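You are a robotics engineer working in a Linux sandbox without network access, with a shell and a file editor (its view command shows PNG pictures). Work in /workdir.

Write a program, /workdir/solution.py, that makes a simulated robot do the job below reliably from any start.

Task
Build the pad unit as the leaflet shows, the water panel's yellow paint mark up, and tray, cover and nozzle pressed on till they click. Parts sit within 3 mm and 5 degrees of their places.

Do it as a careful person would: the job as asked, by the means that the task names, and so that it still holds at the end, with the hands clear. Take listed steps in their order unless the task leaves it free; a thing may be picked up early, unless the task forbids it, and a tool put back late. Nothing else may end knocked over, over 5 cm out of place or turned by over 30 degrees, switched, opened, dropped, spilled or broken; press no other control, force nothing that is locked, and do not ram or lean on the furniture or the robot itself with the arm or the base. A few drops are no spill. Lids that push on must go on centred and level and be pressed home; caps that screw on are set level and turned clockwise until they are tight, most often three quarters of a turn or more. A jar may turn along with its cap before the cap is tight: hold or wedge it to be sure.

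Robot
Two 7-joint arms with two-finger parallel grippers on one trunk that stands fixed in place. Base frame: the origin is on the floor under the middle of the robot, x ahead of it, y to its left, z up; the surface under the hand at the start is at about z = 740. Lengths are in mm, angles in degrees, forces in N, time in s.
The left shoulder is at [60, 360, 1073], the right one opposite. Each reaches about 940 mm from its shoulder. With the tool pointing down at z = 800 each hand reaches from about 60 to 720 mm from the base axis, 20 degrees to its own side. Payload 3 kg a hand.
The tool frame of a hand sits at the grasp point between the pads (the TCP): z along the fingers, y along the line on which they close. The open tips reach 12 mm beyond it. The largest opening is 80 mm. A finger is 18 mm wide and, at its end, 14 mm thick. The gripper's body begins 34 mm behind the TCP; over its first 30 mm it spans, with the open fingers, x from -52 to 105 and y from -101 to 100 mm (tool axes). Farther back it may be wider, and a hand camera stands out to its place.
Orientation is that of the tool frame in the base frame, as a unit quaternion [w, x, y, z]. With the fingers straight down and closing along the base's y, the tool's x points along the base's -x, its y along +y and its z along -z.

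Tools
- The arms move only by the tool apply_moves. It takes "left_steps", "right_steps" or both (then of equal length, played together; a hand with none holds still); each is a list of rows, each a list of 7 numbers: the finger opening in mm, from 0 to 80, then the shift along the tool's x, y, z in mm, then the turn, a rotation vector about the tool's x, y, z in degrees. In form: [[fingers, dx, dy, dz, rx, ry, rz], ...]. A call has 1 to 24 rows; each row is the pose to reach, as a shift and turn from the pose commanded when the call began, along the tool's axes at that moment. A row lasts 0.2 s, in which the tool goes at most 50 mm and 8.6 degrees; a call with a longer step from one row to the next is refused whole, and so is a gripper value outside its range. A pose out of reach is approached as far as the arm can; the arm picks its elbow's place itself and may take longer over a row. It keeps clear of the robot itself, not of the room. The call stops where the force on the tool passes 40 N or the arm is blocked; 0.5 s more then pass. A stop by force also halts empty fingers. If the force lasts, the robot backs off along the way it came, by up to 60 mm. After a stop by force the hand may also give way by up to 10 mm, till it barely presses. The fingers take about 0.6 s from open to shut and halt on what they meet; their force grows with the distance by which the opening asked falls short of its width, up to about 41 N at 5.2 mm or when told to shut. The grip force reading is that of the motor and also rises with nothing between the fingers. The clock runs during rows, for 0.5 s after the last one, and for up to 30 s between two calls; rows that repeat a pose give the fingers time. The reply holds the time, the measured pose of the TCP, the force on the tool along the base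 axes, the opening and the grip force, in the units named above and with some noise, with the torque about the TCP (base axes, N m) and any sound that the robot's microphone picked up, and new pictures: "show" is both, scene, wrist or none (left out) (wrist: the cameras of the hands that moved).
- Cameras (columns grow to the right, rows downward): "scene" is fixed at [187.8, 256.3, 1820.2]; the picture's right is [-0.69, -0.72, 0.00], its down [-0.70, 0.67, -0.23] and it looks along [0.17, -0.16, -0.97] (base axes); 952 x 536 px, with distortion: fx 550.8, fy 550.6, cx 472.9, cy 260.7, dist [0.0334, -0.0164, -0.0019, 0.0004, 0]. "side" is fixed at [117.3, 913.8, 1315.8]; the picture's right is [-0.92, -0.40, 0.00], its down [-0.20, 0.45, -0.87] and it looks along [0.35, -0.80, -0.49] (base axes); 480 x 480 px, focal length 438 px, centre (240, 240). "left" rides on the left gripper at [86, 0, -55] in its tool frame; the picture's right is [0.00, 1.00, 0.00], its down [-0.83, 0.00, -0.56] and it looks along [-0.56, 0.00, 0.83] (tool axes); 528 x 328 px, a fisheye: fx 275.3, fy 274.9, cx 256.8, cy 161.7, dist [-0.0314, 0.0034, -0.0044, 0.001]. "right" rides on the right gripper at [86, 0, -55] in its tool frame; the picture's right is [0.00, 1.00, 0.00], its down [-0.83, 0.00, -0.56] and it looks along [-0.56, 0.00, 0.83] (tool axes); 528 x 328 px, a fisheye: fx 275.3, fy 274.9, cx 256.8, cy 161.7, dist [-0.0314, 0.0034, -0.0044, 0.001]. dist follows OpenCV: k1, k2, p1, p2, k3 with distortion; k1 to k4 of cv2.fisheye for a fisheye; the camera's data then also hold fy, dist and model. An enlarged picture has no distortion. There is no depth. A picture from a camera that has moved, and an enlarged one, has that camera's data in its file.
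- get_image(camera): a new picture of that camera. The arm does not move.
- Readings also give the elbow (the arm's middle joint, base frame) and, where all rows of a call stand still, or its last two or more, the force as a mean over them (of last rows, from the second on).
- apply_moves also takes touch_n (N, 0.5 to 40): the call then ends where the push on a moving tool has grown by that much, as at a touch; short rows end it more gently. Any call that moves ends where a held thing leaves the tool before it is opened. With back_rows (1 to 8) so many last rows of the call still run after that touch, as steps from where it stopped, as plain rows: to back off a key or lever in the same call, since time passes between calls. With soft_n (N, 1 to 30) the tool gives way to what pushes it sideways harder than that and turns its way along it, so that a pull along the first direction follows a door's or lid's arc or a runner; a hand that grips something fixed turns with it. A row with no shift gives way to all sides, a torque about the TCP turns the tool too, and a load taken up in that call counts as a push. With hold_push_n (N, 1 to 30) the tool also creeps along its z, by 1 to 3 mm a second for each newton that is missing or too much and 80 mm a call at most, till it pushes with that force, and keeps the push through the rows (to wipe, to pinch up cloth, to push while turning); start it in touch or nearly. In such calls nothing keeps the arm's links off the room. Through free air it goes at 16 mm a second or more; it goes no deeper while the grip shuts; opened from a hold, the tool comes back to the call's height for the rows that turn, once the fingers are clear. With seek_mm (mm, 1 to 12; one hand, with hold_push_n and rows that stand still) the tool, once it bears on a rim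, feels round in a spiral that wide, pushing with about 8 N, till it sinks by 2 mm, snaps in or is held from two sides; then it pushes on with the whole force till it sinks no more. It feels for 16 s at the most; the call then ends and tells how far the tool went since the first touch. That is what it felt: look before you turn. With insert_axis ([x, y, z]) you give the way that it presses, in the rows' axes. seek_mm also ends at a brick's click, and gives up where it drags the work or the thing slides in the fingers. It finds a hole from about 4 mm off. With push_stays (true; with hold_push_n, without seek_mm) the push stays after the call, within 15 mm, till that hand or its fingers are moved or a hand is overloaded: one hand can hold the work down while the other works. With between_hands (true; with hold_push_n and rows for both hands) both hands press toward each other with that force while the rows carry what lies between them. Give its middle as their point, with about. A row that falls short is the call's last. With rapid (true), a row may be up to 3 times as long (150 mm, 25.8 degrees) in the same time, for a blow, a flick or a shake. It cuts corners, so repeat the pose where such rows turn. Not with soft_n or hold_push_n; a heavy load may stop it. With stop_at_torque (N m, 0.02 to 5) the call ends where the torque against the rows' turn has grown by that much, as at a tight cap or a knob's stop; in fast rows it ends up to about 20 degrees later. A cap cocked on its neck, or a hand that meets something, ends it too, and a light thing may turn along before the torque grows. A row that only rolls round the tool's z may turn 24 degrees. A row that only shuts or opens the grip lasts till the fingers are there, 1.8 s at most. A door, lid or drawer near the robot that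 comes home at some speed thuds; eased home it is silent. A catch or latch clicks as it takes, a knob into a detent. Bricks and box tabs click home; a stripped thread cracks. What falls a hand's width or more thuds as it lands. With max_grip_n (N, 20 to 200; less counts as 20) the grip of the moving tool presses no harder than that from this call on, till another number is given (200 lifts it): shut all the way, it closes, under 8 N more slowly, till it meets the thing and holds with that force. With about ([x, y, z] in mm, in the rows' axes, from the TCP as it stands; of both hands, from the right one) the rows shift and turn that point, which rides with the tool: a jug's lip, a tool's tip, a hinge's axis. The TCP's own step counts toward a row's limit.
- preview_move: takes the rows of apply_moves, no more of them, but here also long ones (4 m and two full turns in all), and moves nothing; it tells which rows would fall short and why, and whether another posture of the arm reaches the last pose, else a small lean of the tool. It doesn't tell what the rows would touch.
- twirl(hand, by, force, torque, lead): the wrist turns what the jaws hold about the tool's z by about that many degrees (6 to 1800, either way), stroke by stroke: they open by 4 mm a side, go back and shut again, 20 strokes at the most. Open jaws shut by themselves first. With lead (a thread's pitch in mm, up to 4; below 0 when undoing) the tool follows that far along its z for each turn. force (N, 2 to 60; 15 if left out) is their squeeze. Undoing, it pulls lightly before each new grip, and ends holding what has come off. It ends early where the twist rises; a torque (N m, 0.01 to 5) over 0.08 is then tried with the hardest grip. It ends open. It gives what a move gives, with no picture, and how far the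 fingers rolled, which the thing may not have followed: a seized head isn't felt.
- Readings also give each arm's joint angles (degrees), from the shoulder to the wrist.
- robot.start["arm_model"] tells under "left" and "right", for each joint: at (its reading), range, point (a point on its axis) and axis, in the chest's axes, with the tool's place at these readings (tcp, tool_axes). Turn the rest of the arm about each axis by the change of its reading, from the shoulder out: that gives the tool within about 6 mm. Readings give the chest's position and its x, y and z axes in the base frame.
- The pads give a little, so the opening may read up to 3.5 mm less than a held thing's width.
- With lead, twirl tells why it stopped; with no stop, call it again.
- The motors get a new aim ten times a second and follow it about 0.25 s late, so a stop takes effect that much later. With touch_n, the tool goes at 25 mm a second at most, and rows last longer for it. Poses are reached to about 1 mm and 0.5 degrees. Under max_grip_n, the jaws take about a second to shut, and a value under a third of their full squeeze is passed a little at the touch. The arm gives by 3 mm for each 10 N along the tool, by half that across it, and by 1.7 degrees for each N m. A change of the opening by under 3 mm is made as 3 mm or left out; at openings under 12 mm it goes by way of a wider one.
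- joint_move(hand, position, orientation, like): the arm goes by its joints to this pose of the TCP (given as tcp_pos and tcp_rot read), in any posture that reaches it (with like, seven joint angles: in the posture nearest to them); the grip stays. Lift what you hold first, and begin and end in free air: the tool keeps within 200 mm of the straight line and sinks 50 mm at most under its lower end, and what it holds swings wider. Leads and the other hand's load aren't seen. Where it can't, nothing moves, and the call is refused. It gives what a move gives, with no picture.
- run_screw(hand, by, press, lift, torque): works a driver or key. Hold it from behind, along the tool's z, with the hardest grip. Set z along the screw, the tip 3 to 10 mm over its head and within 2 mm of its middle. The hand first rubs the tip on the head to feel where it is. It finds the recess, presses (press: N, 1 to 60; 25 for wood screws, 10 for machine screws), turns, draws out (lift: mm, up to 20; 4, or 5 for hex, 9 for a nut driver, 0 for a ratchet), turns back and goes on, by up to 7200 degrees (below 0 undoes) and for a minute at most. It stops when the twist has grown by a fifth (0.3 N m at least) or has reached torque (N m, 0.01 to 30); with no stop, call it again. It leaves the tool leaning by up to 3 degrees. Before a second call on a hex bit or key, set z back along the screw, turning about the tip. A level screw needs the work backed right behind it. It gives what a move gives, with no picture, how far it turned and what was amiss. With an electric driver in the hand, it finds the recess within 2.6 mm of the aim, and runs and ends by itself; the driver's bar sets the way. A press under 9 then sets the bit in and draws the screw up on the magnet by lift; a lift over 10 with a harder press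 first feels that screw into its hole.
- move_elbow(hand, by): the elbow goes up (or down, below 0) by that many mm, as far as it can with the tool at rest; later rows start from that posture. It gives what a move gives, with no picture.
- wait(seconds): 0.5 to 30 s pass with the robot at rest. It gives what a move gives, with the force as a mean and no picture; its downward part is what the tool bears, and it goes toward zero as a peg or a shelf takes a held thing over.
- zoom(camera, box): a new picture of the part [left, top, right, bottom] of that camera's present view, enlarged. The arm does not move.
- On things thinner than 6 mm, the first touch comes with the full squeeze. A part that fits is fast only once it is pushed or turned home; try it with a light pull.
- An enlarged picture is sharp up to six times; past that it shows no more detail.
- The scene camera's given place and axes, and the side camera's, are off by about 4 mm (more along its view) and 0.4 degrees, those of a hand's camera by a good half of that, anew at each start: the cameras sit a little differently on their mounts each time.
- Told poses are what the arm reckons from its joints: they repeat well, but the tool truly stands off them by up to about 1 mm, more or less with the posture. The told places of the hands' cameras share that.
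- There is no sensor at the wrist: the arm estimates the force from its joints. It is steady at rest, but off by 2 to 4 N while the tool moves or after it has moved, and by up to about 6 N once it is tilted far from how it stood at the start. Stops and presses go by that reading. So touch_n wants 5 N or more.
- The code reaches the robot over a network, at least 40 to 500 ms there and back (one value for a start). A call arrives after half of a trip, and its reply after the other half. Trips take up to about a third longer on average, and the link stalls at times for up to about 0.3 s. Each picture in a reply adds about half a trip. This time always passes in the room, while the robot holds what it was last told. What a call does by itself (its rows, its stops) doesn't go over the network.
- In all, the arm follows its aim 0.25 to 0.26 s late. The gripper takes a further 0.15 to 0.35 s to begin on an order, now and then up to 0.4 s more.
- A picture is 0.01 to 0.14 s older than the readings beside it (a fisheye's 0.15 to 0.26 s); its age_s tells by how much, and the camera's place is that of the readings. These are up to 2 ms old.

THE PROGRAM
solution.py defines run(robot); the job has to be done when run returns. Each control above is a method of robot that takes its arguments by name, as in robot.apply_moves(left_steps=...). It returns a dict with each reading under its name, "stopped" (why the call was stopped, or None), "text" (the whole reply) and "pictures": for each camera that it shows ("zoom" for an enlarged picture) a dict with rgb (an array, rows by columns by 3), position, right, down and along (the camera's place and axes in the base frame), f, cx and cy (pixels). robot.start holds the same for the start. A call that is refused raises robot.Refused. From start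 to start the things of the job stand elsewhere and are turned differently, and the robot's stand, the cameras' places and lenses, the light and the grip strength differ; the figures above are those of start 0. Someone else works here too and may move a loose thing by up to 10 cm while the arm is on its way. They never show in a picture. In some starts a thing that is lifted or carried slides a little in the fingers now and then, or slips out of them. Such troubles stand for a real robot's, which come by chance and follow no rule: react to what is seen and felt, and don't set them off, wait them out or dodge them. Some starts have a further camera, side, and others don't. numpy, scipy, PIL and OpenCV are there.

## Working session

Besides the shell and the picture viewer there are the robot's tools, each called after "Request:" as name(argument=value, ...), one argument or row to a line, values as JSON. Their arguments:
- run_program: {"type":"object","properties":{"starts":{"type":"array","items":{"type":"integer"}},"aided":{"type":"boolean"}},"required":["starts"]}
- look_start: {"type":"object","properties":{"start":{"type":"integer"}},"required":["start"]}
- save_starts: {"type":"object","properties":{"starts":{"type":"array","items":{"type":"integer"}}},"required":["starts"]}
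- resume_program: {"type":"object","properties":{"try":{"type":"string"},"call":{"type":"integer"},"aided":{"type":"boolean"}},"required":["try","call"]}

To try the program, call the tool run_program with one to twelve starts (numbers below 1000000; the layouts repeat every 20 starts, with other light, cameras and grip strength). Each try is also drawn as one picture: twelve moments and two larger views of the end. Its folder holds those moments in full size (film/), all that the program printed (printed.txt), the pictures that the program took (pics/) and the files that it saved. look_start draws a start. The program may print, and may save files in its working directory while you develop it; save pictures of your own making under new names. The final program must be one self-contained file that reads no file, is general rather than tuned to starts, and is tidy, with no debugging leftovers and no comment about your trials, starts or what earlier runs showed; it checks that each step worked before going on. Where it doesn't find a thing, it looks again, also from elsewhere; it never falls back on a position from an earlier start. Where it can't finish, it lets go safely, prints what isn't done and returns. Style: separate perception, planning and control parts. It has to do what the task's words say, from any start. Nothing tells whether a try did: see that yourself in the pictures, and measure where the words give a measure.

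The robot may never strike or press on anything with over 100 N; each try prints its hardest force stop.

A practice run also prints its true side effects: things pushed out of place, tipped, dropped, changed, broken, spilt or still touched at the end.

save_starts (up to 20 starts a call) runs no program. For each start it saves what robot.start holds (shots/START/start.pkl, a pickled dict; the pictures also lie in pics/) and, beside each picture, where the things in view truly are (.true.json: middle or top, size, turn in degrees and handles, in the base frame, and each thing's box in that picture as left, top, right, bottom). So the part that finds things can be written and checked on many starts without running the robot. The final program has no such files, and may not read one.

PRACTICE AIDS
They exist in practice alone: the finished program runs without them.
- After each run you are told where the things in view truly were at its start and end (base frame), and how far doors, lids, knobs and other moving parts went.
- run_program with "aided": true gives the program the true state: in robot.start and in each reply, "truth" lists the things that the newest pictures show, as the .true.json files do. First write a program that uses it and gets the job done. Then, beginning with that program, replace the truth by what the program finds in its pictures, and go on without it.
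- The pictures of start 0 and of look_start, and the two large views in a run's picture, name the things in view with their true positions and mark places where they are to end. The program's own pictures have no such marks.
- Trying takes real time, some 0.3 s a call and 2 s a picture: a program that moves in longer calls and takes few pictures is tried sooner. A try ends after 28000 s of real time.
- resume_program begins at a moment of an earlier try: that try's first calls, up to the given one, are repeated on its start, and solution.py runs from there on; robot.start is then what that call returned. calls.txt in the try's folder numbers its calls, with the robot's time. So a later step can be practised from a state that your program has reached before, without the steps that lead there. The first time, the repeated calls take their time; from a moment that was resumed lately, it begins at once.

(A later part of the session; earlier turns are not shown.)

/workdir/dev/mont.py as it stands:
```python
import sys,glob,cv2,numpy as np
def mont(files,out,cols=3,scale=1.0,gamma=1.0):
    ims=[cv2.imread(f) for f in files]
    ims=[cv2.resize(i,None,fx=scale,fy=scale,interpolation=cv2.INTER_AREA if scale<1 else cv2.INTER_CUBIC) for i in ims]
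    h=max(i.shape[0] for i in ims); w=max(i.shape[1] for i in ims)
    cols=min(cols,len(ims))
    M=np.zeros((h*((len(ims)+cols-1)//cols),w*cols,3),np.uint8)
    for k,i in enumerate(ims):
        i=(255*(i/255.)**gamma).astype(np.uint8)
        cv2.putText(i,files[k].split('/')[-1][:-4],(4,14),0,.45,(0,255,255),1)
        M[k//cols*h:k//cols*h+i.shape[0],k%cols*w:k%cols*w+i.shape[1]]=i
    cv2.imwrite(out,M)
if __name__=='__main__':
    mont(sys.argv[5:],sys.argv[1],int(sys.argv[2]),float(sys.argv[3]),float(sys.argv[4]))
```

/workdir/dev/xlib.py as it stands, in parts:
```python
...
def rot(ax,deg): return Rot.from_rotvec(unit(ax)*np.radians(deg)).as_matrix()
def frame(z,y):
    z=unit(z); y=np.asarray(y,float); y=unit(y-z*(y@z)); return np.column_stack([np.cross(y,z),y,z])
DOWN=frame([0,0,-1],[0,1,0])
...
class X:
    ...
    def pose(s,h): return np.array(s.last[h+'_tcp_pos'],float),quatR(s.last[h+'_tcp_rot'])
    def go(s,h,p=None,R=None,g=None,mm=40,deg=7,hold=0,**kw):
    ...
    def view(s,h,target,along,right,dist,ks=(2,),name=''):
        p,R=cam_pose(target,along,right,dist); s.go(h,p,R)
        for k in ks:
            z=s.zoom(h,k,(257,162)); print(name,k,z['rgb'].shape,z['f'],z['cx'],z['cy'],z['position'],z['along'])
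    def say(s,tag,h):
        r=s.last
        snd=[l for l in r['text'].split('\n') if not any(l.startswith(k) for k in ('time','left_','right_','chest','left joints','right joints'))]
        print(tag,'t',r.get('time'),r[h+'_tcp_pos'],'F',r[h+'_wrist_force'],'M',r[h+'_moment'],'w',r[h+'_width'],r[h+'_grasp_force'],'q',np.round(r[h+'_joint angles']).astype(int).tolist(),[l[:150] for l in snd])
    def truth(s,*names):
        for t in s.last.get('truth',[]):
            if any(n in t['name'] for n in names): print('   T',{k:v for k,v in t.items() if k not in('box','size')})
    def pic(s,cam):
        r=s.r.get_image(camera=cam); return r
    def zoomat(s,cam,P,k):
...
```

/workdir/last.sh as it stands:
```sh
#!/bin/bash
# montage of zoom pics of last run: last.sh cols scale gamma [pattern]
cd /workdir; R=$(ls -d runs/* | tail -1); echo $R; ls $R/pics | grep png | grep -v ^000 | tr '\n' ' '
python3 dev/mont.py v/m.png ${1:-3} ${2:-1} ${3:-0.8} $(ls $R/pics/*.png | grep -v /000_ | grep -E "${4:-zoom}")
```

Request:
resume_program(
  try="006_start7",
  call=19,
  aided=true,
)

```text
start 7: the program ran to its end; ended at 79 s after 50 calls; force stops 0; side effects: none; picture: runs/010_start7/film.png
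truly, at the start (base frame, mm): drain strainer middle [464.0, -275.0, 764.0], turned -105.0 degrees; short pad frame middle [529.0, 257.0, 780.0], turned -90.0 degrees; small water panel middle [530.0, -380.0, 878.0], turned -31.0 degrees; black water tray middle [430.0, -65.0, 777.0], turned -90.0 degrees; splash cover middle [555.0, 257.0, 765.0], turned 0.0 degrees; feed nozzle middle [560.0, -312.0, 762.0], turned -16.0 degrees; pad kit board middle [530.0, -20.0, 761.0], turned -90.0 degrees; drain base middle [590.0, -65.0, 804.0], turned -90.0 degrees
truly, at the end (base frame, mm): drain strainer middle [590.0, -65.0, 770.0], turned -15.0 degrees; short pad frame middle [529.0, 267.0, 780.0], turned -90.0 degrees; small water panel middle [530.0, -380.0, 878.0], turned -25.0 degrees; black water tray middle [430.0, -65.0, 777.0], turned -90.0 degrees; splash cover middle [555.0, 257.0, 765.0], turned 0.0 degrees; feed nozzle middle [560.0, -312.0, 762.0], turned -16.0 degrees; pad kit board middle [530.0, -20.0, 761.0], turned -90.0 degrees; drain base middle [590.0, -65.0, 804.0], turned -90.0 degrees; red plug middle [624.0, 438.0, 747.0], turned -90.0 degrees; pad leaflet middle [848.0, 132.0, 873.0], turned -99.0 degrees; red plug middle [624.0, 462.0, 747.0], turned -90.0 degrees; yellow plug middle [624.0, 485.0, 747.0], turned -90.0 degrees; yellow plug middle [624.0, 509.0, 747.0], turned -90.0 degrees; green plug middle [624.0, 532.0, 747.0], turned -90.0 degrees; red lead middle [781.0, 451.0, 743.0]; green plug middle [624.0, 556.0, 747.0], turned -90.0 degrees
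804 w 12.1 before [529.0, 257.0, 780.0] -90.0 lifted [528.0, 259.0, 802.0] [772.0, 831.0] -90.0 down [528.0, 259.0, 781.0] open [528.0, 258.0, 780.0] -90.0
806.5 w 12.5 before [528.0, 258.0, 780.0] -90.0 lifted [530.0, 259.0, 795.0] [762.0, 829.0] -90.0 down [530.0, 260.0, 780.0] open [530.0, 260.0, 780.0] -90.0
811 w 12.1 before [530.0, 260.0, 780.0] -90.0 lifted [529.0, 259.0, 791.0] [751.0, 831.0] -90.0 down [530.0, 261.0, 780.0] open [530.0, 261.0, 780.0] -90.0
783 w 3.5 before [530.0, 261.0, 780.0] -90.0 lifted [529.0, 262.0, 797.0] [765.0, 828.0] -90.0 down [530.0, 263.0, 781.0] open [530.0, 263.0, 780.0] -90.0
790 w 2.7 before [530.0, 263.0, 780.0] -90.0 lifted [530.0, 264.0, 815.0] [773.0, 858.0] -90.0 down [529.0, 264.0, 794.0] open [529.0, 267.0, 780.0] -90.0
```

```bash
cd /workdir; ./last.sh 5 0.6 0.6 >/dev/null
```

```text
(no output)
```

View /workdir/v/m.png

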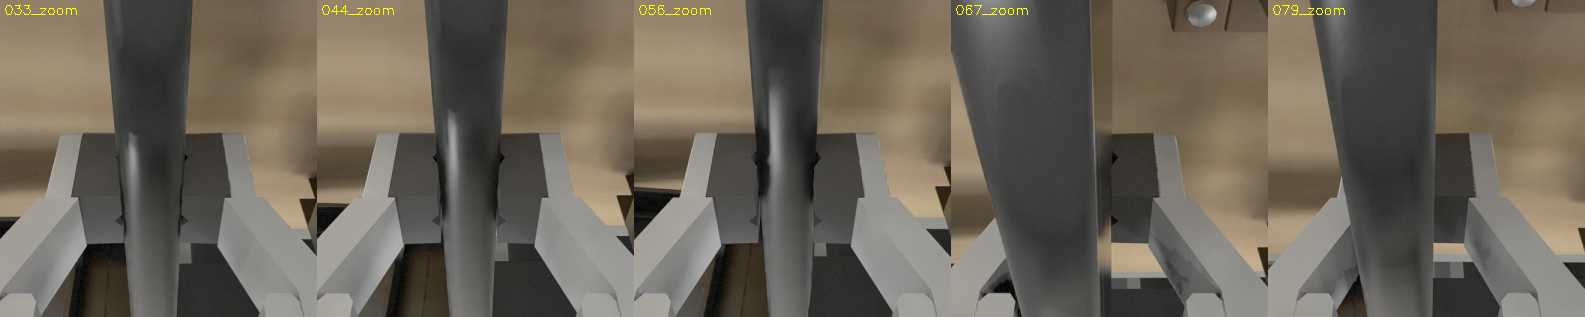

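```bash
cd /workdir; cat > dev/e5.py <<'EOF'
def run(robot):
    x=X(robot); bx,by=530,-20; X0,Y0=bx+60,by-45
    G=rot([0,0,1],180)@DOWN; s=112
    def fr():
        r=robot.get_image(camera='side'); t=[t for t in r['truth'] if 'frame' in t['name']][0]; return t
    for z in (778,780,782,785,803,805,780.5):
        t=fr(); P=np.array([bx-133+s,t['centre'][1]-(127.5 if z>795 else 134),z])
        x.go('left',P,G,g=46,mm=15)
        x.go('left',P,G,g=0,max_grip_n=200)
        x.go('left',P+[0,0,20],G,mm=7,hold=2); w=x.last['left_width']; u=fr()
        if z==780.5: break
        x.go('left',P,G,mm=5); v=fr()
        x.go('left',P,G,g=46); e=fr()
        print(z,'w',w,'before',t['centre'],t['yaw'],'lifted',u['centre'],u['foot_top_z'],u['yaw'],'down',v['centre'],'open',e['centre'],e['yaw'])
    print(u)
    x.go('left',P+[0,0,250],G,mm=25,hold=3)
    U=rot([0,1,0],-90)@G
    x.go('left',[X0,Y0-134+130,797+s+150],U,mm=20,deg=4,hold=3); x.say('upright','left')
    x.go('left',[X0,Y0-134,797+s+95],U,mm=20,deg=4,hold=3); x.say('over','left'); print(fr())
    robot.wait(seconds=20); print(fr())
EOF
cat dev/xlib.py dev/e5.py > solution.py
```

```text
(no output)
```

Request:
resume_program(
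  try="006_start7",
  call=19,
  aided=true,
)

```text
start 7: the program ran to its end; ended at 125 s after 66 calls; force stops 0; side effects: pad short frame is still touched; picture: runs/011_start7/film.png
truly, at the start (base frame, mm): drain strainer middle [464.0, -275.0, 764.0], turned -105.0 degrees; short pad frame middle [529.0, 257.0, 780.0], turned -90.0 degrees; small water panel middle [530.0, -380.0, 878.0], turned -31.0 degrees; black water tray middle [430.0, -65.0, 777.0], turned -90.0 degrees; splash cover middle [555.0, 257.0, 765.0], turned 0.0 degrees; feed nozzle middle [560.0, -312.0, 762.0], turned -16.0 degrees; pad kit board middle [530.0, -20.0, 761.0], turned -90.0 degrees; drain base middle [590.0, -65.0, 804.0], turned -90.0 degrees
truly, at the end (base frame, mm): drain strainer middle [590.0, -65.0, 770.0], turned -15.0 degrees; short pad frame middle [595.0, -64.0, 1023.0], turned -92.0 degrees; small water panel middle [530.0, -380.0, 878.0], turned -34.0 degrees; black water tray middle [430.0, -65.0, 777.0], turned -90.0 degrees; splash cover middle [555.0, 257.0, 765.0], turned 0.0 degrees; feed nozzle middle [560.0, -312.0, 762.0], turned -16.0 degrees; drain base middle [590.0, -65.0, 804.0], turned -90.0 degrees; pad kit board middle [530.0, -20.0, 761.0], turned -90.0 degrees
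778 w 3.5 before [529.0, 257.0, 780.0] -90.0 lifted [529.0, 257.0, 792.0] [757.0, 828.0] -90.0 down [529.0, 258.0, 780.0] open [529.0, 258.0, 780.0] -90.0
780 w 3.5 before [529.0, 258.0, 780.0] -90.0 lifted [530.0, 259.0, 794.0] [757.0, 831.0] -90.0 down [531.0, 259.0, 781.0] open [531.0, 259.0, 780.0] -90.0
782 w 3.5 before [531.0, 259.0, 780.0] -90.0 lifted [529.0, 261.0, 796.0] [763.0, 829.0] -90.0 down [530.0, 260.0, 780.0] open [530.0, 260.0, 780.0] -90.0
785 w 3.5 before [530.0, 260.0, 780.0] -90.0 lifted [530.0, 261.0, 802.0] [771.0, 833.0] -90.0 down [530.0, 261.0, 783.0] open [531.0, 261.0, 780.0] -90.0
803 w 12.1 before [531.0, 261.0, 780.0] -90.0 lifted [529.0, 262.0, 802.0] [771.0, 834.0] -90.0 down [530.0, 263.0, 782.0] open [530.0, 261.0, 780.0] -90.0
805 w 12.1 before [530.0, 261.0, 780.0] -90.0 lifted [528.0, 263.0, 801.0] [772.0, 829.0] -90.0 down [529.0, 261.0, 781.0] open [530.0, 262.0, 780.0] -90.0
{'name': 'short pad frame', 'centre': [529.0, 262.0, 792.0], 'size': [272.0, 57.0, 309.0], 'yaw': -90.0, 'tilt': 90, 'foot_top_z': [756.0, 828.0]}
upright t 101.0 [590.3, -68.7, 1058.5] F [-0.7, 1.7, -2.6] M [-0.4, -0.09, 0.13] w 3.1 30.3 q [60, 17, -11, 119, -120, 61, -35] []
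over t 103.9 [590.3, -199.0, 1004.5] F [-0.1, 1.2, -1.5] M [-0.41, -0.02, 0.23] w 3.1 30.3 q [62, 38, -6, 95, -112, 65, -41] []
{'name': 'short pad frame', 'centre': [595.0, -64.0, 1023.0], 'size': [272.0, 57.0, 309.0], 'yaw': -92.0, 'tilt': 0, 'foot_top_z': [868.0, 1178.0]}
{'name': 'short pad frame', 'centre': [595.0, -64.0, 1023.0], 'size': [272.0, 57.0, 309.0], 'yaw': -92.0, 'tilt': 0, 'foot_top_z': [867.0, 1178.0]}
```

```bash
cd /workdir; cat > dev/e5.py <<'EOF'
def run(robot):
    x=X(robot); bx,by=530,-20; X0,Y0=bx+60,by-45
    G=rot([0,0,1],180)@DOWN; s=112
    P=np.array([bx-133+s,by+277-127.5,803.5])
    x.go('left',P,G,mm=20)
    x.go('left',P,G,g=0,max_grip_n=200)
    x.go('left',P+[0,0,40],G,mm=10)
    x.go('left',P+[0,0,250],G,mm=25)
    U=rot([0,1,0],-90)@G
    x.go('left',[X0-23,Y0-127.5+130,797+s+150],U,mm=20,deg=4)
    U=rot([0,0,1],-.5)@U
    P=np.array([X0-23,Y0-127.5-1.5,800+s])
    x.go('left',P+[0,0,90],U,mm=20,deg=4,hold=3); x.last['truth']=x.pic('side')['truth']; x.truth('frame')
    x.go('left',P+[0,0,-10],U,mm=5,touch_n=10); x.say('down','left')
    x.go('left',g=35); x.say('open','left')
    x.last['truth']=x.pic('side')['truth']; x.truth('frame','base')
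    p,R=x.pose('left')
    x.go('left',p+[-70,0,20],U); x.go('left',p+[-110,200,200],U)
    x.go('left',[400,250,1200],rot([0,0,1],-90)@DOWN,g=80)
    P=np.array([bx-60,by-360,985.])
    x.go('right',P+[0,0,100],DOWN,g=70); x.go('right',P,DOWN,mm=20); x.say('at','right')
    x.go('right',g=0,max_grip_n=200); x.say('grip','right')
    x.go('right',P+[0,0,60],DOWN,mm=12,hold=3)
    x.go('right',P+[60,0,400],DOWN,mm=25,hold=3); x.say('lift','right')
    F=frame([0,1,0],[1,0,0])
    x.go('right',[X0,Y0-106.5-150,1390],F,mm=20,deg=4); x.say('turn','right'); x.last['truth']=x.pic('side')['truth']; x.truth('panel')
    x.go('right',[X0,Y0-106.5,1088+183+25],F,mm=20,deg=4,hold=3); x.say('over','right')
    x.zoomat('side',[X0,Y0,1130],2); x.truth('panel')
    x.zoomat('scene',[X0,Y0,1130],2.5)
EOF
cat dev/xlib.py dev/e5.py > solution.py
```

```text
(no output)
```

Request:
resume_program(
  try="006_start7",
  call=19,
  aided=true,
)

```text
start 7: the program ran to its end; ended at 88 s after 26 calls; force stops 0; side effects: pad panel is still touched; picture: runs/012_start7/film.png
truly, at the start (base frame, mm): drain strainer middle [464.0, -275.0, 764.0], turned -105.0 degrees; short pad frame middle [529.0, 257.0, 780.0], turned -90.0 degrees; small water panel middle [530.0, -380.0, 878.0], turned -31.0 degrees; black water tray middle [430.0, -65.0, 777.0], turned -90.0 degrees; splash cover middle [555.0, 257.0, 765.0], turned 0.0 degrees; feed nozzle middle [560.0, -312.0, 762.0], turned -16.0 degrees; pad kit board middle [530.0, -20.0, 761.0], turned -90.0 degrees; drain base middle [590.0, -65.0, 804.0], turned -90.0 degrees
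truly, at the end (base frame, mm): drain strainer middle [590.0, -65.0, 770.0], turned -15.0 degrees; short pad frame middle [590.0, -65.0, 933.0], turned -90.0 degrees; small water panel middle [591.0, -66.0, 1236.0], turned -90.0 degrees; black water tray middle [430.0, -65.0, 777.0], turned -90.0 degrees; splash cover middle [555.0, 257.0, 765.0], turned 0.0 degrees; feed nozzle middle [560.0, -312.0, 762.0], turned -16.0 degrees
   T {'name': 'short pad frame', 'centre': [590.0, -65.0, 1020.0], 'yaw': -90.0, 'tilt': 1, 'foot_top_z': [864.0, 1176.0]}
  go left [ 567. -194.  902.] at [ 567.8 -194.9  913.7] err 11.8 0.5 stopped in row 20 (left hand): the force on the tool changed by as much as was asked; the  F [-1.0, 1.0, 0.1]
down t 54.5 [567.8, -194.9, 913.7] F [-1.0, 1.0, 0.1] M [-0.49, 0.08, 0.22] w 12.1 30.0 q [60, 46, -1, 96, -115, 71, -34] ["stopped in row 20 (left hand): the force on the tool changed by as much as was asked; the commanded pose now lies on the row's line, as far along as t"]
open t 55.8 [567.3, -193.5, 913.7] F [-0.1, 0.7, 0.2] M [-0.25, 0.02, 0.27] w 35.1 0.1 q [60, 45, -1, 96, -115, 71, -34] []
   T {'name': 'short pad frame', 'centre': [590.0, -65.0, 933.0], 'yaw': -90.0, 'tilt': 0, 'foot_top_z': [779.0, 1088.0]}
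   T {'name': 'drain base', 'centre': [590.0, -65.0, 804.0], 'yaw': -90.0, 'tilt': 0, 'foot_top_z': [752.0, 857.0]}
at t 67.0 [469.9, -379.8, 984.6] F [0.3, 0.5, 2.1] M [0.0, 0.01, 0.04] w 71.8 0.0 q [-11, -17, 9, 150, 3, 46, -5] []
grip t 69.1 [470.1, -380.3, 984.7] F [0.7, -0.4, 1.9] M [-0.11, 0.2, 0.19] w 41.0 30.5 q [-11, -17, 8, 151, 3, 46, -6] []
lift t 75.7 [529.9, -379.2, 1384.6] F [-0.4, -0.4, -1.5] M [0.04, 0.12, -0.06] w 41.0 29.9 q [-10, -7, 7, 80, 1, 108, -3] []
turn t 83.3 [590.1, -320.7, 1389.6] F [0.3, 2.6, -0.6] M [-0.4, -0.09, 0.47] w 41.0 30.7 q [-22, 0, 2, 100, 86, 111, 80] []
   T {'name': 'small water panel', 'centre': [590.0, -214.0, 1330.0], 'yaw': -90.0, 'tilt': 0, 'foot_top_z': [1207.0, 1454.0]}
over t 86.7 [590.0, -172.1, 1296.5] F [0.3, 2.1, 0.7] M [-0.56, -0.12, 0.36] w 41.0 30.2 q [-13, -4, 10, 116, 90, 93, 68] []
   T {'name': 'small water panel', 'centre': [591.0, -66.0, 1236.0], 'yaw': -90.0, 'tilt': 0, 'foot_top_z': [1113.0, 1359.0]}
```

```bash
cd /workdir; ./last.sh 3 0.7 0.7;  tail -6 $(ls -d runs/* | tail -1)/calls.txt
```

```text
runs/012_start7
035_side.png 039_side.png 054_side.png 057_side.png 058_zoom.png 059_scene.png 060_zoom.png 40 83.5 s get_image
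41 86.7 s apply_moves
42 87.1 s get_image
43 87.5 s zoom
44 87.8 s get_image
45 88.1 s zoom
```

View /workdir/v/m.png

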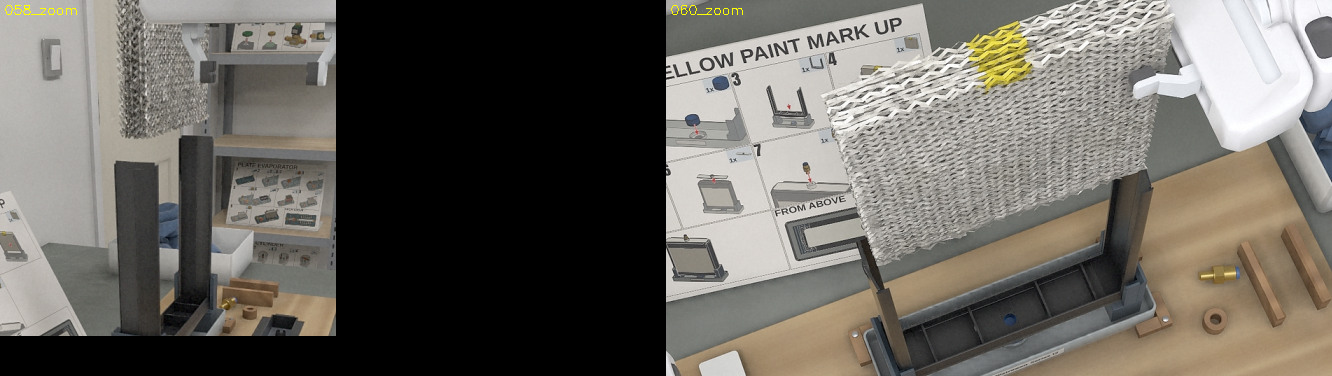

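```bash
cd /workdir; cat > dev/e5.py <<'EOF'
def run(robot):
    x=X(robot); bx,by=530,-20; X0,Y0=bx+60,by-45
    F=frame([0,1,0],[1,0,0]); T=rot([0,0,1],-90)@DOWN
    def tr(*n): x.last['truth']=x.pic('side')['truth']; x.truth(*n)
    x.go('right',[X0,Y0-106.5,1250],F,mm=5,touch_n=6); x.say('in','right')
    x.go('right',[X0,Y0-106.5,1104],F,mm=10,touch_n=6); x.say('in','right'); tr('panel')
    x.go('left',[X0,Y0+100,1230],T,g=70); x.go('left',[X0,Y0-8,1200],T); x.go('left',[X0,Y0-8,1150],T,mm=15)
    x.go('left',g=0,max_grip_n=200); x.say('grip','left')
    x.go('right',g=70); x.go('right',[X0,Y0-106.5-100,1120],F)
    x.go('left',[X0,Y0-8,1020],T,mm=6,touch_n=6); x.say('seat','left'); tr('panel')
    x.go('left',g=65); x.go('left',[X0,Y0-8,1150],T); x.go('left',[450,300,1200],T); tr('panel','frame')
    x.go('right',[450,-350,1150],DOWN,g=80)
    G=rot([0,0,1],90)@DOWN
    x.go('right',[430,-65-20,1000],G); x.say('above','right')
    x.zoomat('right',[430,-65,790],1.5)
    x.go('right',[430,-65-20,803],G,mm=20); x.go('right',g=0); x.say('grip','right')
    x.zoomat('right',[430,-85,800],1.5)
    x.go('right',[430,-85,1170],G,mm=25); tr('tray')
    x.zoomat('side',[430,-65,1150],4)
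    x.view('left',[430,-65+60,1150],[0,-1,.15],[1,0,0],230,(2.5,))
    x.go('left',[450,300,1200],T)
    x.go('right',[X0,Y0-20,1170],G); x.go('right',[X0,Y0-20,1148],G); tr('tray')
    x.zoomat('side',[X0,Y0,1100],4)
EOF
cat dev/xlib.py dev/e5.py > solution.py
```

```text
(no output)
```

Request:
resume_program(
  try="012_start7",
  call=41,
  aided=true,
)

```text
start 7: the program ran to its end; ended at 145 s after 35 calls; force stops 0; side effects: pad tray is still touched; picture: runs/013_start7/film.png
truly, at the start (base frame, mm): drain strainer middle [464.0, -275.0, 764.0], turned -105.0 degrees; short pad frame middle [529.0, 257.0, 780.0], turned -90.0 degrees; small water panel middle [530.0, -380.0, 878.0], turned -31.0 degrees; black water tray middle [430.0, -65.0, 777.0], turned -90.0 degrees; splash cover middle [555.0, 257.0, 765.0], turned 0.0 degrees; feed nozzle middle [560.0, -312.0, 762.0], turned -16.0 degrees; pad kit board middle [530.0, -20.0, 761.0], turned -90.0 degrees; drain base middle [590.0, -65.0, 804.0], turned -90.0 degrees
truly, at the end (base frame, mm): short pad frame middle [590.0, -65.0, 933.0], turned -90.0 degrees; small water panel middle [591.0, -65.0, 938.0], turned -90.0 degrees; black water tray middle [590.0, -65.0, 1122.0], turned -90.0 degrees; splash cover middle [555.0, 257.0, 765.0], turned 0.0 degrees; feed nozzle middle [560.0, -312.0, 762.0], turned -16.0 degrees; drain base middle [590.0, -65.0, 804.0], turned -90.0 degrees; pad kit board middle [530.0, -20.0, 761.0], turned -90.0 degrees
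in t 89.6 [590.5, -171.8, 1250.1] F [0.2, 4.0, 0.3] M [-0.57, 0.11, 0.41] w 41.0 30.4 q [-13, -2, 10, 119, 89, 92, 63] []
in t 96.2 [590.0, -171.4, 1104.0] F [0.4, 3.1, 0.9] M [-0.65, 0.16, 0.61] w 41.0 30.1 q [-12, 9, 10, 125, 88, 90, 46] []
   T {'name': 'small water panel', 'centre': [591.0, -65.0, 1044.0], 'yaw': -90.0, 'tilt': 0, 'foot_top_z': [921.0, 1167.0]}
grip t 103.4 [589.6, -72.9, 1150.2] F [0.7, 0.5, 1.1] M [0.04, 0.25, 0.01] w 41.0 30.0 q [64, 28, -34, 74, 15, 83, -59] []
  go left [ 590.  -73. 1020.] at [ 591.1  -73.3 1044.8] err 24.8 0.4 stopped in row 20 (left hand): the force on the tool changed by as much as was asked; the  F [-0.5, -0.2, 0.2]
seat t 111.5 [591.1, -73.3, 1044.8] F [-0.5, -0.2, 0.2] M [0.09, 0.03, 0.12] w 41.0 29.8 q [66, 29, -34, 86, 17, 69, -60] ["stopped in row 20 (left hand): the force on the tool changed by as much as was asked; the commanded pose now lies on the row's line, as far along as t"]
   T {'name': 'small water panel', 'centre': [591.0, -65.0, 938.0], 'yaw': -90.0, 'tilt': 0, 'foot_top_z': [815.0, 1061.0]}
   T {'name': 'short pad frame', 'centre': [590.0, -65.0, 933.0], 'yaw': -90.0, 'tilt': 0, 'foot_top_z': [779.0, 1088.0]}
   T {'name': 'small water panel', 'centre': [591.0, -65.0, 938.0], 'yaw': -90.0, 'tilt': 0, 'foot_top_z': [815.0, 1061.0]}
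above t 125.4 [430.8, -84.0, 1000.7] F [0.2, -0.9, 0.1] M [0.04, -0.01, -0.16] w 80.0 0.0 q [16, -10, 21, 140, 5, 49, -57] []
grip t 130.4 [430.1, -84.3, 803.1] F [0.8, -0.7, 0.8] M [0.01, 0.27, -0.17] w 70.2 29.8 q [19, 19, 15, 144, -14, 19, -43] []
  go right [ 430.  -85. 1170.] at [ 428.7  -86.7 1169.7] err 2.2 0.2  F [-0.3, 0.2, -1.4]
   T {'name': 'black water tray', 'centre': [429.0, -67.0, 1144.0], 'yaw': -90.0, 'tilt': 0, 'foot_top_z': [1118.0, 1169.0]}
 2.5 (528, 528, 3) 635.8 263.2 263.0 [ 430.3  222.2 1116.1] [-0.0012 -0.9892  0.1464]
   T {'name': 'black water tray', 'centre': [590.0, -65.0, 1122.0], 'yaw': -90.0, 'tilt': 0, 'foot_top_z': [1097.0, 1147.0]}
```

```bash
cd /workdir; ./last.sh 3 1 0.6;  tail -6 $(ls -d runs/* | tail -1)/calls.txt
```

```text
runs/013_start7
062_side.png 072_side.png 077_side.png 081_right.png 082_zoom.png 085_right.png 086_zoom.png 089_side.png 090_side.png 091_zoom.png 093_zoom.png 098_side.png 099_side.png 100_zoom.png 71 141.5 s apply_moves
72 143.2 s apply_moves
73 144.2 s apply_moves
74 144.3 s get_image
75 144.7 s get_image
76 145.0 s zoom
```

View /workdir/v/m.png

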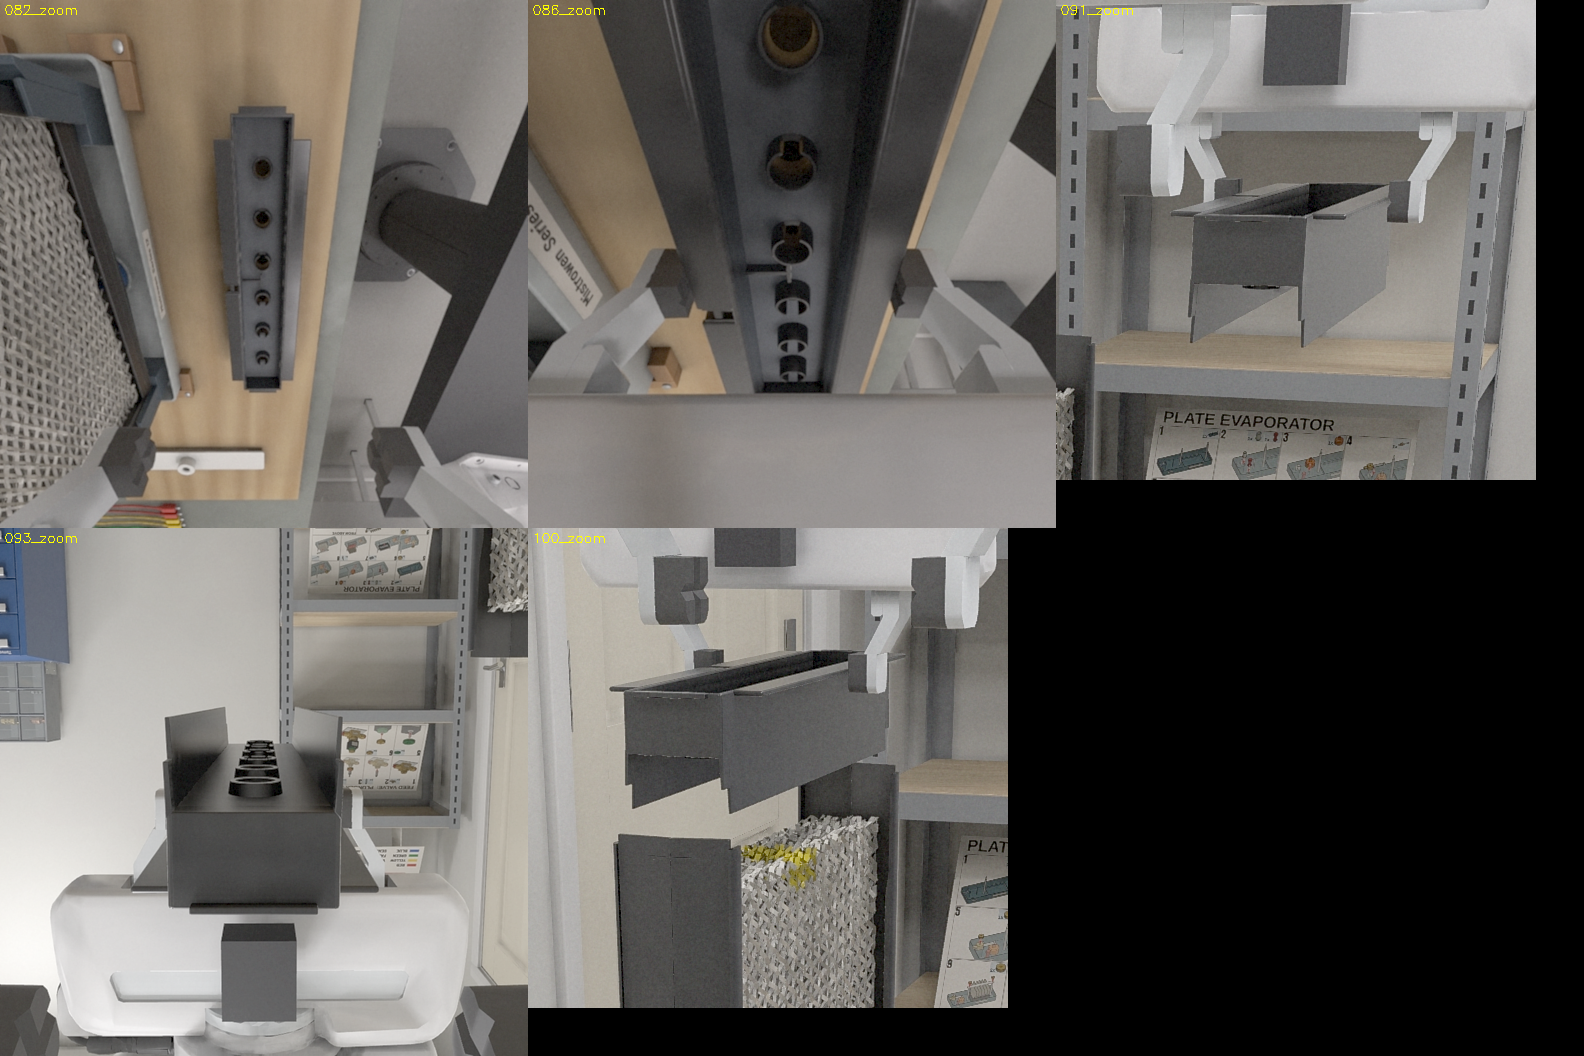

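```bash
cd /workdir; cat > dev/e5.py <<'EOF'
def run(robot):
    x=X(robot); bx,by=530,-20; X0,Y0=bx+60,by-45
    T=rot([0,0,1],-90)@DOWN; G=rot([0,0,1],90)@DOWN
    def tr(*n): x.last['truth']=x.pic('side')['truth']; x.truth(*n)
    x.go('right',[X0,Y0-20,1075],G,mm=3.5,touch_n=6); x.say('in','right'); tr('tray','panel','frame')
    x.zoomat('side',[X0,Y0+50,1080],4)
    for f in (12,20,28):
        x.last=robot.apply_moves(right_steps=[[0,0,0,0,0,0,0]]*8,hold_push_n=f); x.say('push %d'%f,'right'); tr('tray')
    x.go('right',g=80); x.go('right',[X0,Y0-20,1200],G); x.go('right',[450,-350,1200],DOWN); tr('tray','panel','frame')
    x.zoomat('side',[X0,Y0+50,1080],4)
    x.go('left',[555,257,1000],DOWN,g=45)
    x.view('left',[555,257,765],[1,0,-1],[0,1,0],200,(4,))
    x.go('left',[555,257,850],DOWN)
    x.go('left',[555,257,779],DOWN,mm=8,touch_n=6); x.say('at','left')
    x.go('left',g=0); x.say('grip','left')
    x.go('left',[555,257,1150],DOWN,mm=25); tr('cover')
    x.go('left',[X0,Y0+200,1150],T); x.zoomat('side',[X0,Y0+200,1140],4)
    x.go('left',[X0,Y0,1130],T); x.say('over','left'); tr('cover')
    x.zoomat('left',[X0,Y0+100,1100],2)
EOF
cat dev/xlib.py dev/e5.py > solution.py
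```

```text
(no output)
```

Request:
resume_program(
  try="013_start7",
  call=73,
  aided=true,
)

```text
start 7: the program ran to its end; ended at 187 s after 31 calls; force stops 0; side effects: pad cover is still touched; picture: runs/014_start7/film.png
truly, at the start (base frame, mm): drain strainer middle [464.0, -275.0, 764.0], turned -105.0 degrees; short pad frame middle [529.0, 257.0, 780.0], turned -90.0 degrees; small water panel middle [530.0, -380.0, 878.0], turned -31.0 degrees; black water tray middle [430.0, -65.0, 777.0], turned -90.0 degrees; splash cover middle [555.0, 257.0, 765.0], turned 0.0 degrees; feed nozzle middle [560.0, -312.0, 762.0], turned -16.0 degrees; pad kit board middle [530.0, -20.0, 761.0], turned -90.0 degrees; drain base middle [590.0, -65.0, 804.0], turned -90.0 degrees
truly, at the end (base frame, mm): drain strainer middle [590.0, -65.0, 770.0], turned -15.0 degrees; short pad frame middle [591.0, -65.0, 933.0], turned -90.0 degrees; small water panel middle [591.0, -65.0, 938.0], turned -90.0 degrees; black water tray middle [591.0, -65.0, 1065.0], turned -89.0 degrees; splash cover middle [589.0, -64.0, 1118.0], turned -90.0 degrees; feed nozzle middle [560.0, -312.0, 762.0], turned -16.0 degrees; drain base middle [590.0, -65.0, 804.0], turned -90.0 degrees; pad kit board middle [530.0, -20.0, 761.0], turned -90.0 degrees; pad leaflet middle [848.0, 132.0, 873.0], turned -99.0 degrees
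the tool changed by as much as was asked; the commanded pose now lies on the row's line, as far along as "]
   T {'name': 'short pad frame', 'centre': [590.0, -65.0, 933.0], 'yaw': -90.0, 'tilt': 0, 'foot_top_z': [779.0, 1088.0]}
   T {'name': 'small water panel', 'centre': [591.0, -65.0, 938.0], 'yaw': -90.0, 'tilt': 0, 'foot_top_z': [815.0, 1061.0]}
   T {'name': 'black water tray', 'centre': [590.0, -65.0, 1066.0], 'yaw': -89.0, 'tilt': 0, 'foot_top_z': [1041.0, 1092.0]}
push 12 t 151.8 [590.4, -84.6, 1092.3] F [-1.4, -2.4, 11.9] M [0.04, 0.23, 0.07] w 70.2 29.7 q [10, 8, 18, 106, -3, 67, -61] []
   T {'name': 'black water tray', 'centre': [590.0, -65.0, 1066.0], 'yaw': -89.0, 'tilt': 0, 'foot_top_z': [1041.0, 1092.0]}
push 20 t 154.5 [590.4, -84.7, 1091.9] F [-1.8, -1.2, 19.3] M [-0.07, 0.21, 0.01] w 70.2 29.8 q [10, 8, 18, 106, -2, 66, -61] []
   T {'name': 'black water tray', 'centre': [590.0, -65.0, 1066.0], 'yaw': -89.0, 'tilt': 0, 'foot_top_z': [1040.0, 1092.0]}
push 28 t 157.1 [590.3, -84.5, 1091.2] F [-2.9, -1.7, 26.5] M [-0.19, 0.3, -0.03] w 70.2 29.7 q [10, 8, 18, 106, -3, 66, -61] ['heard: snap']
   T {'name': 'black water tray', 'centre': [590.0, -65.0, 1065.0], 'yaw': -89.0, 'tilt': 0, 'foot_top_z': [1040.0, 1090.0]}
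  go right [ 590.  -85. 1200.] at [ 589.   -84.9 1184.7] err 15.3 0.4  F [0.8, -0.2, -1.1]
   T {'name': 'short pad frame', 'centre': [591.0, -65.0, 933.0], 'yaw': -90.0, 'tilt': 0, 'foot_top_z': [779.0, 1088.0]}
   T {'name': 'small water panel', 'centre': [591.0, -65.0, 938.0], 'yaw': -90.0, 'tilt': 0, 'foot_top_z': [815.0, 1061.0]}
   T {'name': 'black water tray', 'centre': [591.0, -65.0, 1065.0], 'yaw': -89.0, 'tilt': 0, 'foot_top_z': [1040.0, 1090.0]}
 4 (528, 528, 3) 1069.4 263.0 262.5 [414.9 256.9 905.6] [ 0.7099 -0.0021 -0.7044]
at t 175.2 [555.4, 256.6, 778.2] F [-0.7, -0.1, 0.9] M [-0.21, -0.05, 0.12] w 44.9 0.0 q [35, 28, -20, 134, 25, 22, -6] []
grip t 176.5 [555.3, 256.7, 778.2] F [-0.6, -0.1, 1.0] M [-0.21, -0.03, 0.13] w 26.1 30.1 q [35, 28, -20, 134, 25, 22, -6] []
  go left [ 555.  257. 1150.] at [ 554.   259.2 1150.2] err 2.4 0.5  F [0.5, -0.3, -1.3]
   T {'name': 'splash cover', 'centre': [553.0, 260.0, 1137.0], 'yaw': 0.0, 'tilt': 0, 'foot_top_z': [1124.0, 1151.0]}
over t 186.4 [588.9, -64.9, 1129.9] F [0.7, 0.5, -0.7] M [-0.18, 0.12, 0.06] w 26.1 30.1 q [57, 24, -24, 79, 10, 79, -57] []
   T {'name': 'splash cover', 'centre': [589.0, -64.0, 1117.0], 'yaw': -90.0, 'tilt': 0, 'foot_top_z': [1103.0, 1131.0]}
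```

```bash
cd /workdir; ./last.sh 3 0.9 0.6;  tail -6 $(ls -d runs/* | tail -1)/calls.txt
```

```text
runs/014_start7
101_side.png 102_side.png 103_zoom.png 106_side.png 108_side.png 110_side.png 115_side.png 116_side.png 117_zoom.png 121_zoom.png 127_side.png 129_side.png 130_zoom.png 132_side.png 133_left.png 134_zoom.png 99 184.0 s get_image
100 184.3 s zoom
101 186.4 s apply_moves
102 186.6 s get_image
103 186.9 s get_image
104 187.2 s zoom
```

View /workdir/v/m.png

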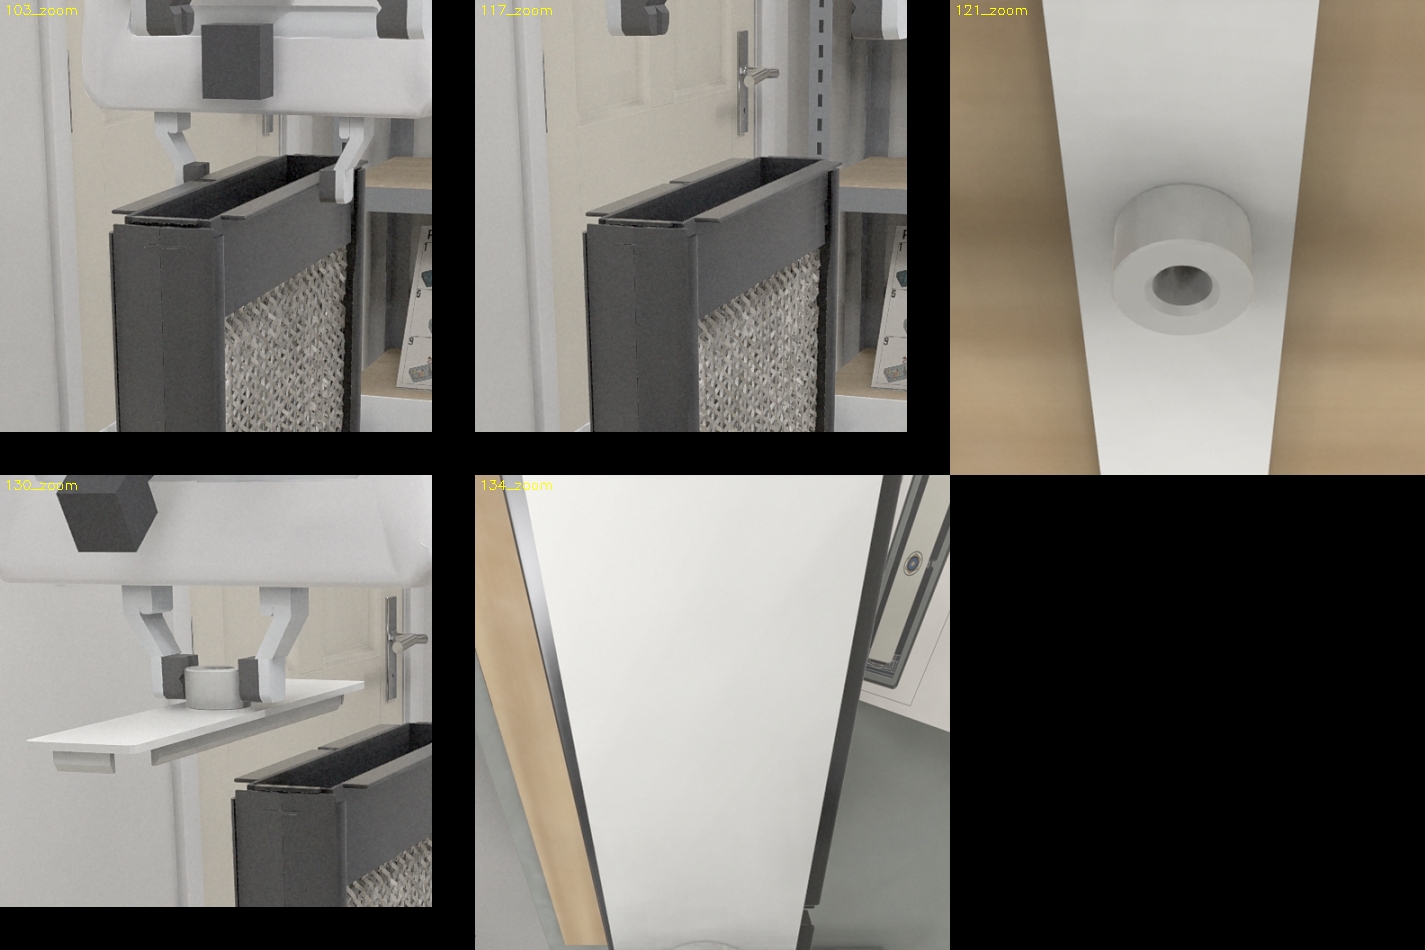

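```bash
cd /workdir; cat > dev/e5.py <<'EOF'
def run(robot):
    x=X(robot); bx,by=530,-20; X0,Y0=bx+60,by-45
    T=rot([0,0,1],-90)@DOWN
    def tr(*n): x.last['truth']=x.pic('side')['truth']; x.truth(*n)
    x.go('left',[X0+1,Y0-1,1120],T)
    x.go('left',[X0+1,Y0-1,1095],T,mm=2.5,touch_n=6); x.say('in','left'); tr('cover')
    for f in (10,16,22,28):
        x.last=robot.apply_moves(left_steps=[[0,0,0,0,0,0,0]]*8,hold_push_n=f); x.say('push %d'%f,'left'); tr('cover')
    x.go('left',g=50); x.go('left',[X0,Y0,1200],T); x.go('left',[450,300,1200],T); tr('tray','cover')
    x.view('right',[560,-312,762],[0,0,-1],[0,1,0],200,(6,))
    x.view('right',[560,-312,762],[1,0,-1],[0,1,0],200,(6,))
    x.zoomat('side',[X0,Y0+50,1080],4)
EOF
cat dev/xlib.py dev/e5.py > solution.py
```

```text
(no output)
```

Request:
resume_program(
  try="014_start7",
  call=101,
  aided=true,
)

```text
start 7: the program ran to its end; ended at 213 s after 21 calls; force stops 0; side effects: pad base tipped; picture: runs/015_start7/film.png
truly, at the start (base frame, mm): drain strainer middle [464.0, -275.0, 764.0], turned -105.0 degrees; short pad frame middle [529.0, 257.0, 780.0], turned -90.0 degrees; small water panel middle [530.0, -380.0, 878.0], turned -31.0 degrees; black water tray middle [430.0, -65.0, 777.0], turned -90.0 degrees; splash cover middle [555.0, 257.0, 765.0], turned 0.0 degrees; feed nozzle middle [560.0, -312.0, 762.0], turned -16.0 degrees; pad kit board middle [530.0, -20.0, 761.0], turned -90.0 degrees; drain base middle [590.0, -65.0, 804.0], turned -90.0 degrees
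truly, at the end (base frame, mm): drain strainer middle [530.0, -67.0, 811.0], turned -130.0 degrees; short pad frame middle [376.0, -64.0, 785.0], turned -91.0 degrees; small water panel middle [369.0, -63.0, 781.0], turned -91.0 degrees; black water tray middle [247.0, -61.0, 756.0], turned -91.0 degrees; splash cover middle [217.0, -60.0, 750.0], turned -91.0 degrees; feed nozzle middle [560.0, -312.0, 762.0], turned -16.0 degrees; drain base middle [508.0, -65.0, 812.0], turned -90.0 degrees; pad kit board middle [530.0, -20.0, 761.0], turned -90.0 degrees; white laundry tote middle [735.0, -566.0, 777.0], turned -180.0 degrees; blue work t-shirt middle [758.0, -558.0, 788.0], its own corners (two of the hem, then the upper outer ends) [[749.0, -464.0, 749.0], [777.0, -568.0, 746.0], [628.0, -477.0, 756.0], [817.0, -489.0, 745.0]], the middle of its top edge [726.0, -667.0, 749.0], 12% lying open
  go left [ 591.  -66. 1095.] at [ 591.   -66.2 1110. ] err 15.0 0.2 stopped in row 7 (left hand): the force on the tool changed by as much as was asked; the c F [-1.1, -1.0, 0.1]
in t 189.5 [591.0, -66.2, 1110.0] F [-1.1, -1.0, 0.1] M [0.0, -0.05, 0.22] w 26.1 29.6 q [57, 25, -23, 81, 10, 76, -57] ["stopped in row 7 (left hand): the force on the tool changed by as much as was asked; the commanded pose now lies on the row's line, as far along as th"]
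   T {'name': 'splash cover', 'centre': [591.0, -65.0, 1097.0], 'yaw': -90.0, 'tilt': 0, 'foot_top_z': [1084.0, 1111.0]}
push 10 t 192.1 [590.8, -66.2, 1109.9] F [-1.5, -0.6, 9.6] M [0.13, 0.13, 0.21] w 26.1 30.6 q [57, 25, -23, 81, 10, 76, -57] []
   T {'name': 'splash cover', 'centre': [591.0, -65.0, 1097.0], 'yaw': -90.0, 'tilt': 0, 'foot_top_z': [1084.0, 1111.0]}
push 16 t 194.8 [590.9, -66.3, 1109.8] F [-1.7, -0.3, 16.2] M [0.18, 0.23, 0.24] w 26.1 30.1 q [57, 25, -23, 81, 10, 76, -56] []
   T {'name': 'splash cover', 'centre': [591.0, -65.0, 1097.0], 'yaw': -90.0, 'tilt': 0, 'foot_top_z': [1083.0, 1111.0]}
push 22 t 197.3 [590.7, -66.3, 1108.6] F [-2.6, -0.6, 20.9] M [0.08, 0.29, 0.24] w 26.1 29.9 q [57, 25, -23, 81, 10, 76, -57] ['heard: snap']
   T {'name': 'splash cover', 'centre': [591.0, -65.0, 1096.0], 'yaw': -90.0, 'tilt': 0, 'foot_top_z': [1082.0, 1110.0]}
push 28 t 200.0 [591.1, -66.3, 1108.6] F [-3.4, 0.1, 27.2] M [0.04, 0.3, 0.19] w 26.1 30.3 q [57, 24, -23, 82, 10, 75, -57] []
   T {'name': 'splash cover', 'centre': [592.0, -65.0, 1096.0], 'yaw': -90.0, 'tilt': 0, 'foot_top_z': [1082.0, 1110.0]}
  go left [ 590.  -65. 1200.] at [ 589.9  -65.3 1182.3] err 17.7 0.7  F [-0.3, -0.4, -0.9]
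  go left [ 450.  300. 1200.] at [ 449.8  300.4 1198. ] err 2.0 0.4  F [0.4, -0.6, -0.6]
   T {'name': 'black water tray', 'centre': [591.0, -66.0, 1065.0], 'yaw': -90.0, 'tilt': 0, 'foot_top_z': [1040.0, 1090.0]}
   T {'name': 'splash cover', 'centre': [591.0, -66.0, 1096.0], 'yaw': -90.0, 'tilt': 0, 'foot_top_z': [1083.0, 1110.0]}
 6 (528, 528, 3) 1629.1 262.6 261.8 [ 559.3 -313.   960.9] [-0.0034 -0.0012 -1.    ]
 6 (528, 528, 3) 1629.1 262.6 261.8 [ 419.  -311.3  903.4] [ 0.7056 -0.0085 -0.7086]
```

```bash
cd /workdir; ./last.sh 3 1 0.7;  tail -6 $(ls -d runs/* | tail -1)/calls.txt; head -3 $(ls -d runs/* | tail -1)/printed.txt | cut -c1-200; cat $(ls $(ls -d runs/* | tail -1)/pics/*zoom.json | head -2)
```

```text
runs/015_start7
136_side.png 139_side.png 141_side.png 143_side.png 146_side.png 150_side.png 152_zoom.png 155_zoom.png 156_side.png 157_zoom.png 117 209.1 s apply_moves
118 209.3 s zoom
119 211.6 s apply_moves
120 211.8 s zoom
121 212.1 s get_image
122 212.4 s zoom
  go left [ 591.  -66. 1095.] at [ 591.   -66.2 1110. ] err 15.0 0.2 stopped in row 7 (left hand): the force on the tool changed by as much as was asked; the c F [-1.1, -1.0, 0.1]
in t 189.5 [591.0, -66.2, 1110.0] F [-1.1, -1.0, 0.1] M [0.0, -0.05, 0.22] w 26.1 29.6 q [57, 25, -23, 81, 10, 76, -57] ["stopped in row 7 (left hand): the force on the tool changed by as much as was 
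   T {'name': 'splash cover', 'centre': [591.0, -65.0, 1097.0], 'yaw': -90.0, 'tilt': 0, 'foot_top_z': [1084.0, 1111.0]}
{"position": [559.3, -313.0, 960.9], "right": [-0.0013, 1.0, -0.0012], "down": [1.0, 0.0013, -0.0034], "along": [-0.0034, -0.0012, -1.0], "f": 1629.1, "cx": 262.6, "cy": 261.8, "age_s": 0.194}{"position": [419.0, -311.3, 903.4], "right": [0.0048, 1.0, -0.0073], "down": [0.7086, 0.0017, 0.7056], "along": [0.7056, -0.0085, -0.7086], "f": 1629.1, "cx": 262.6, "cy": 261.8, "age_s": 0.187}
```

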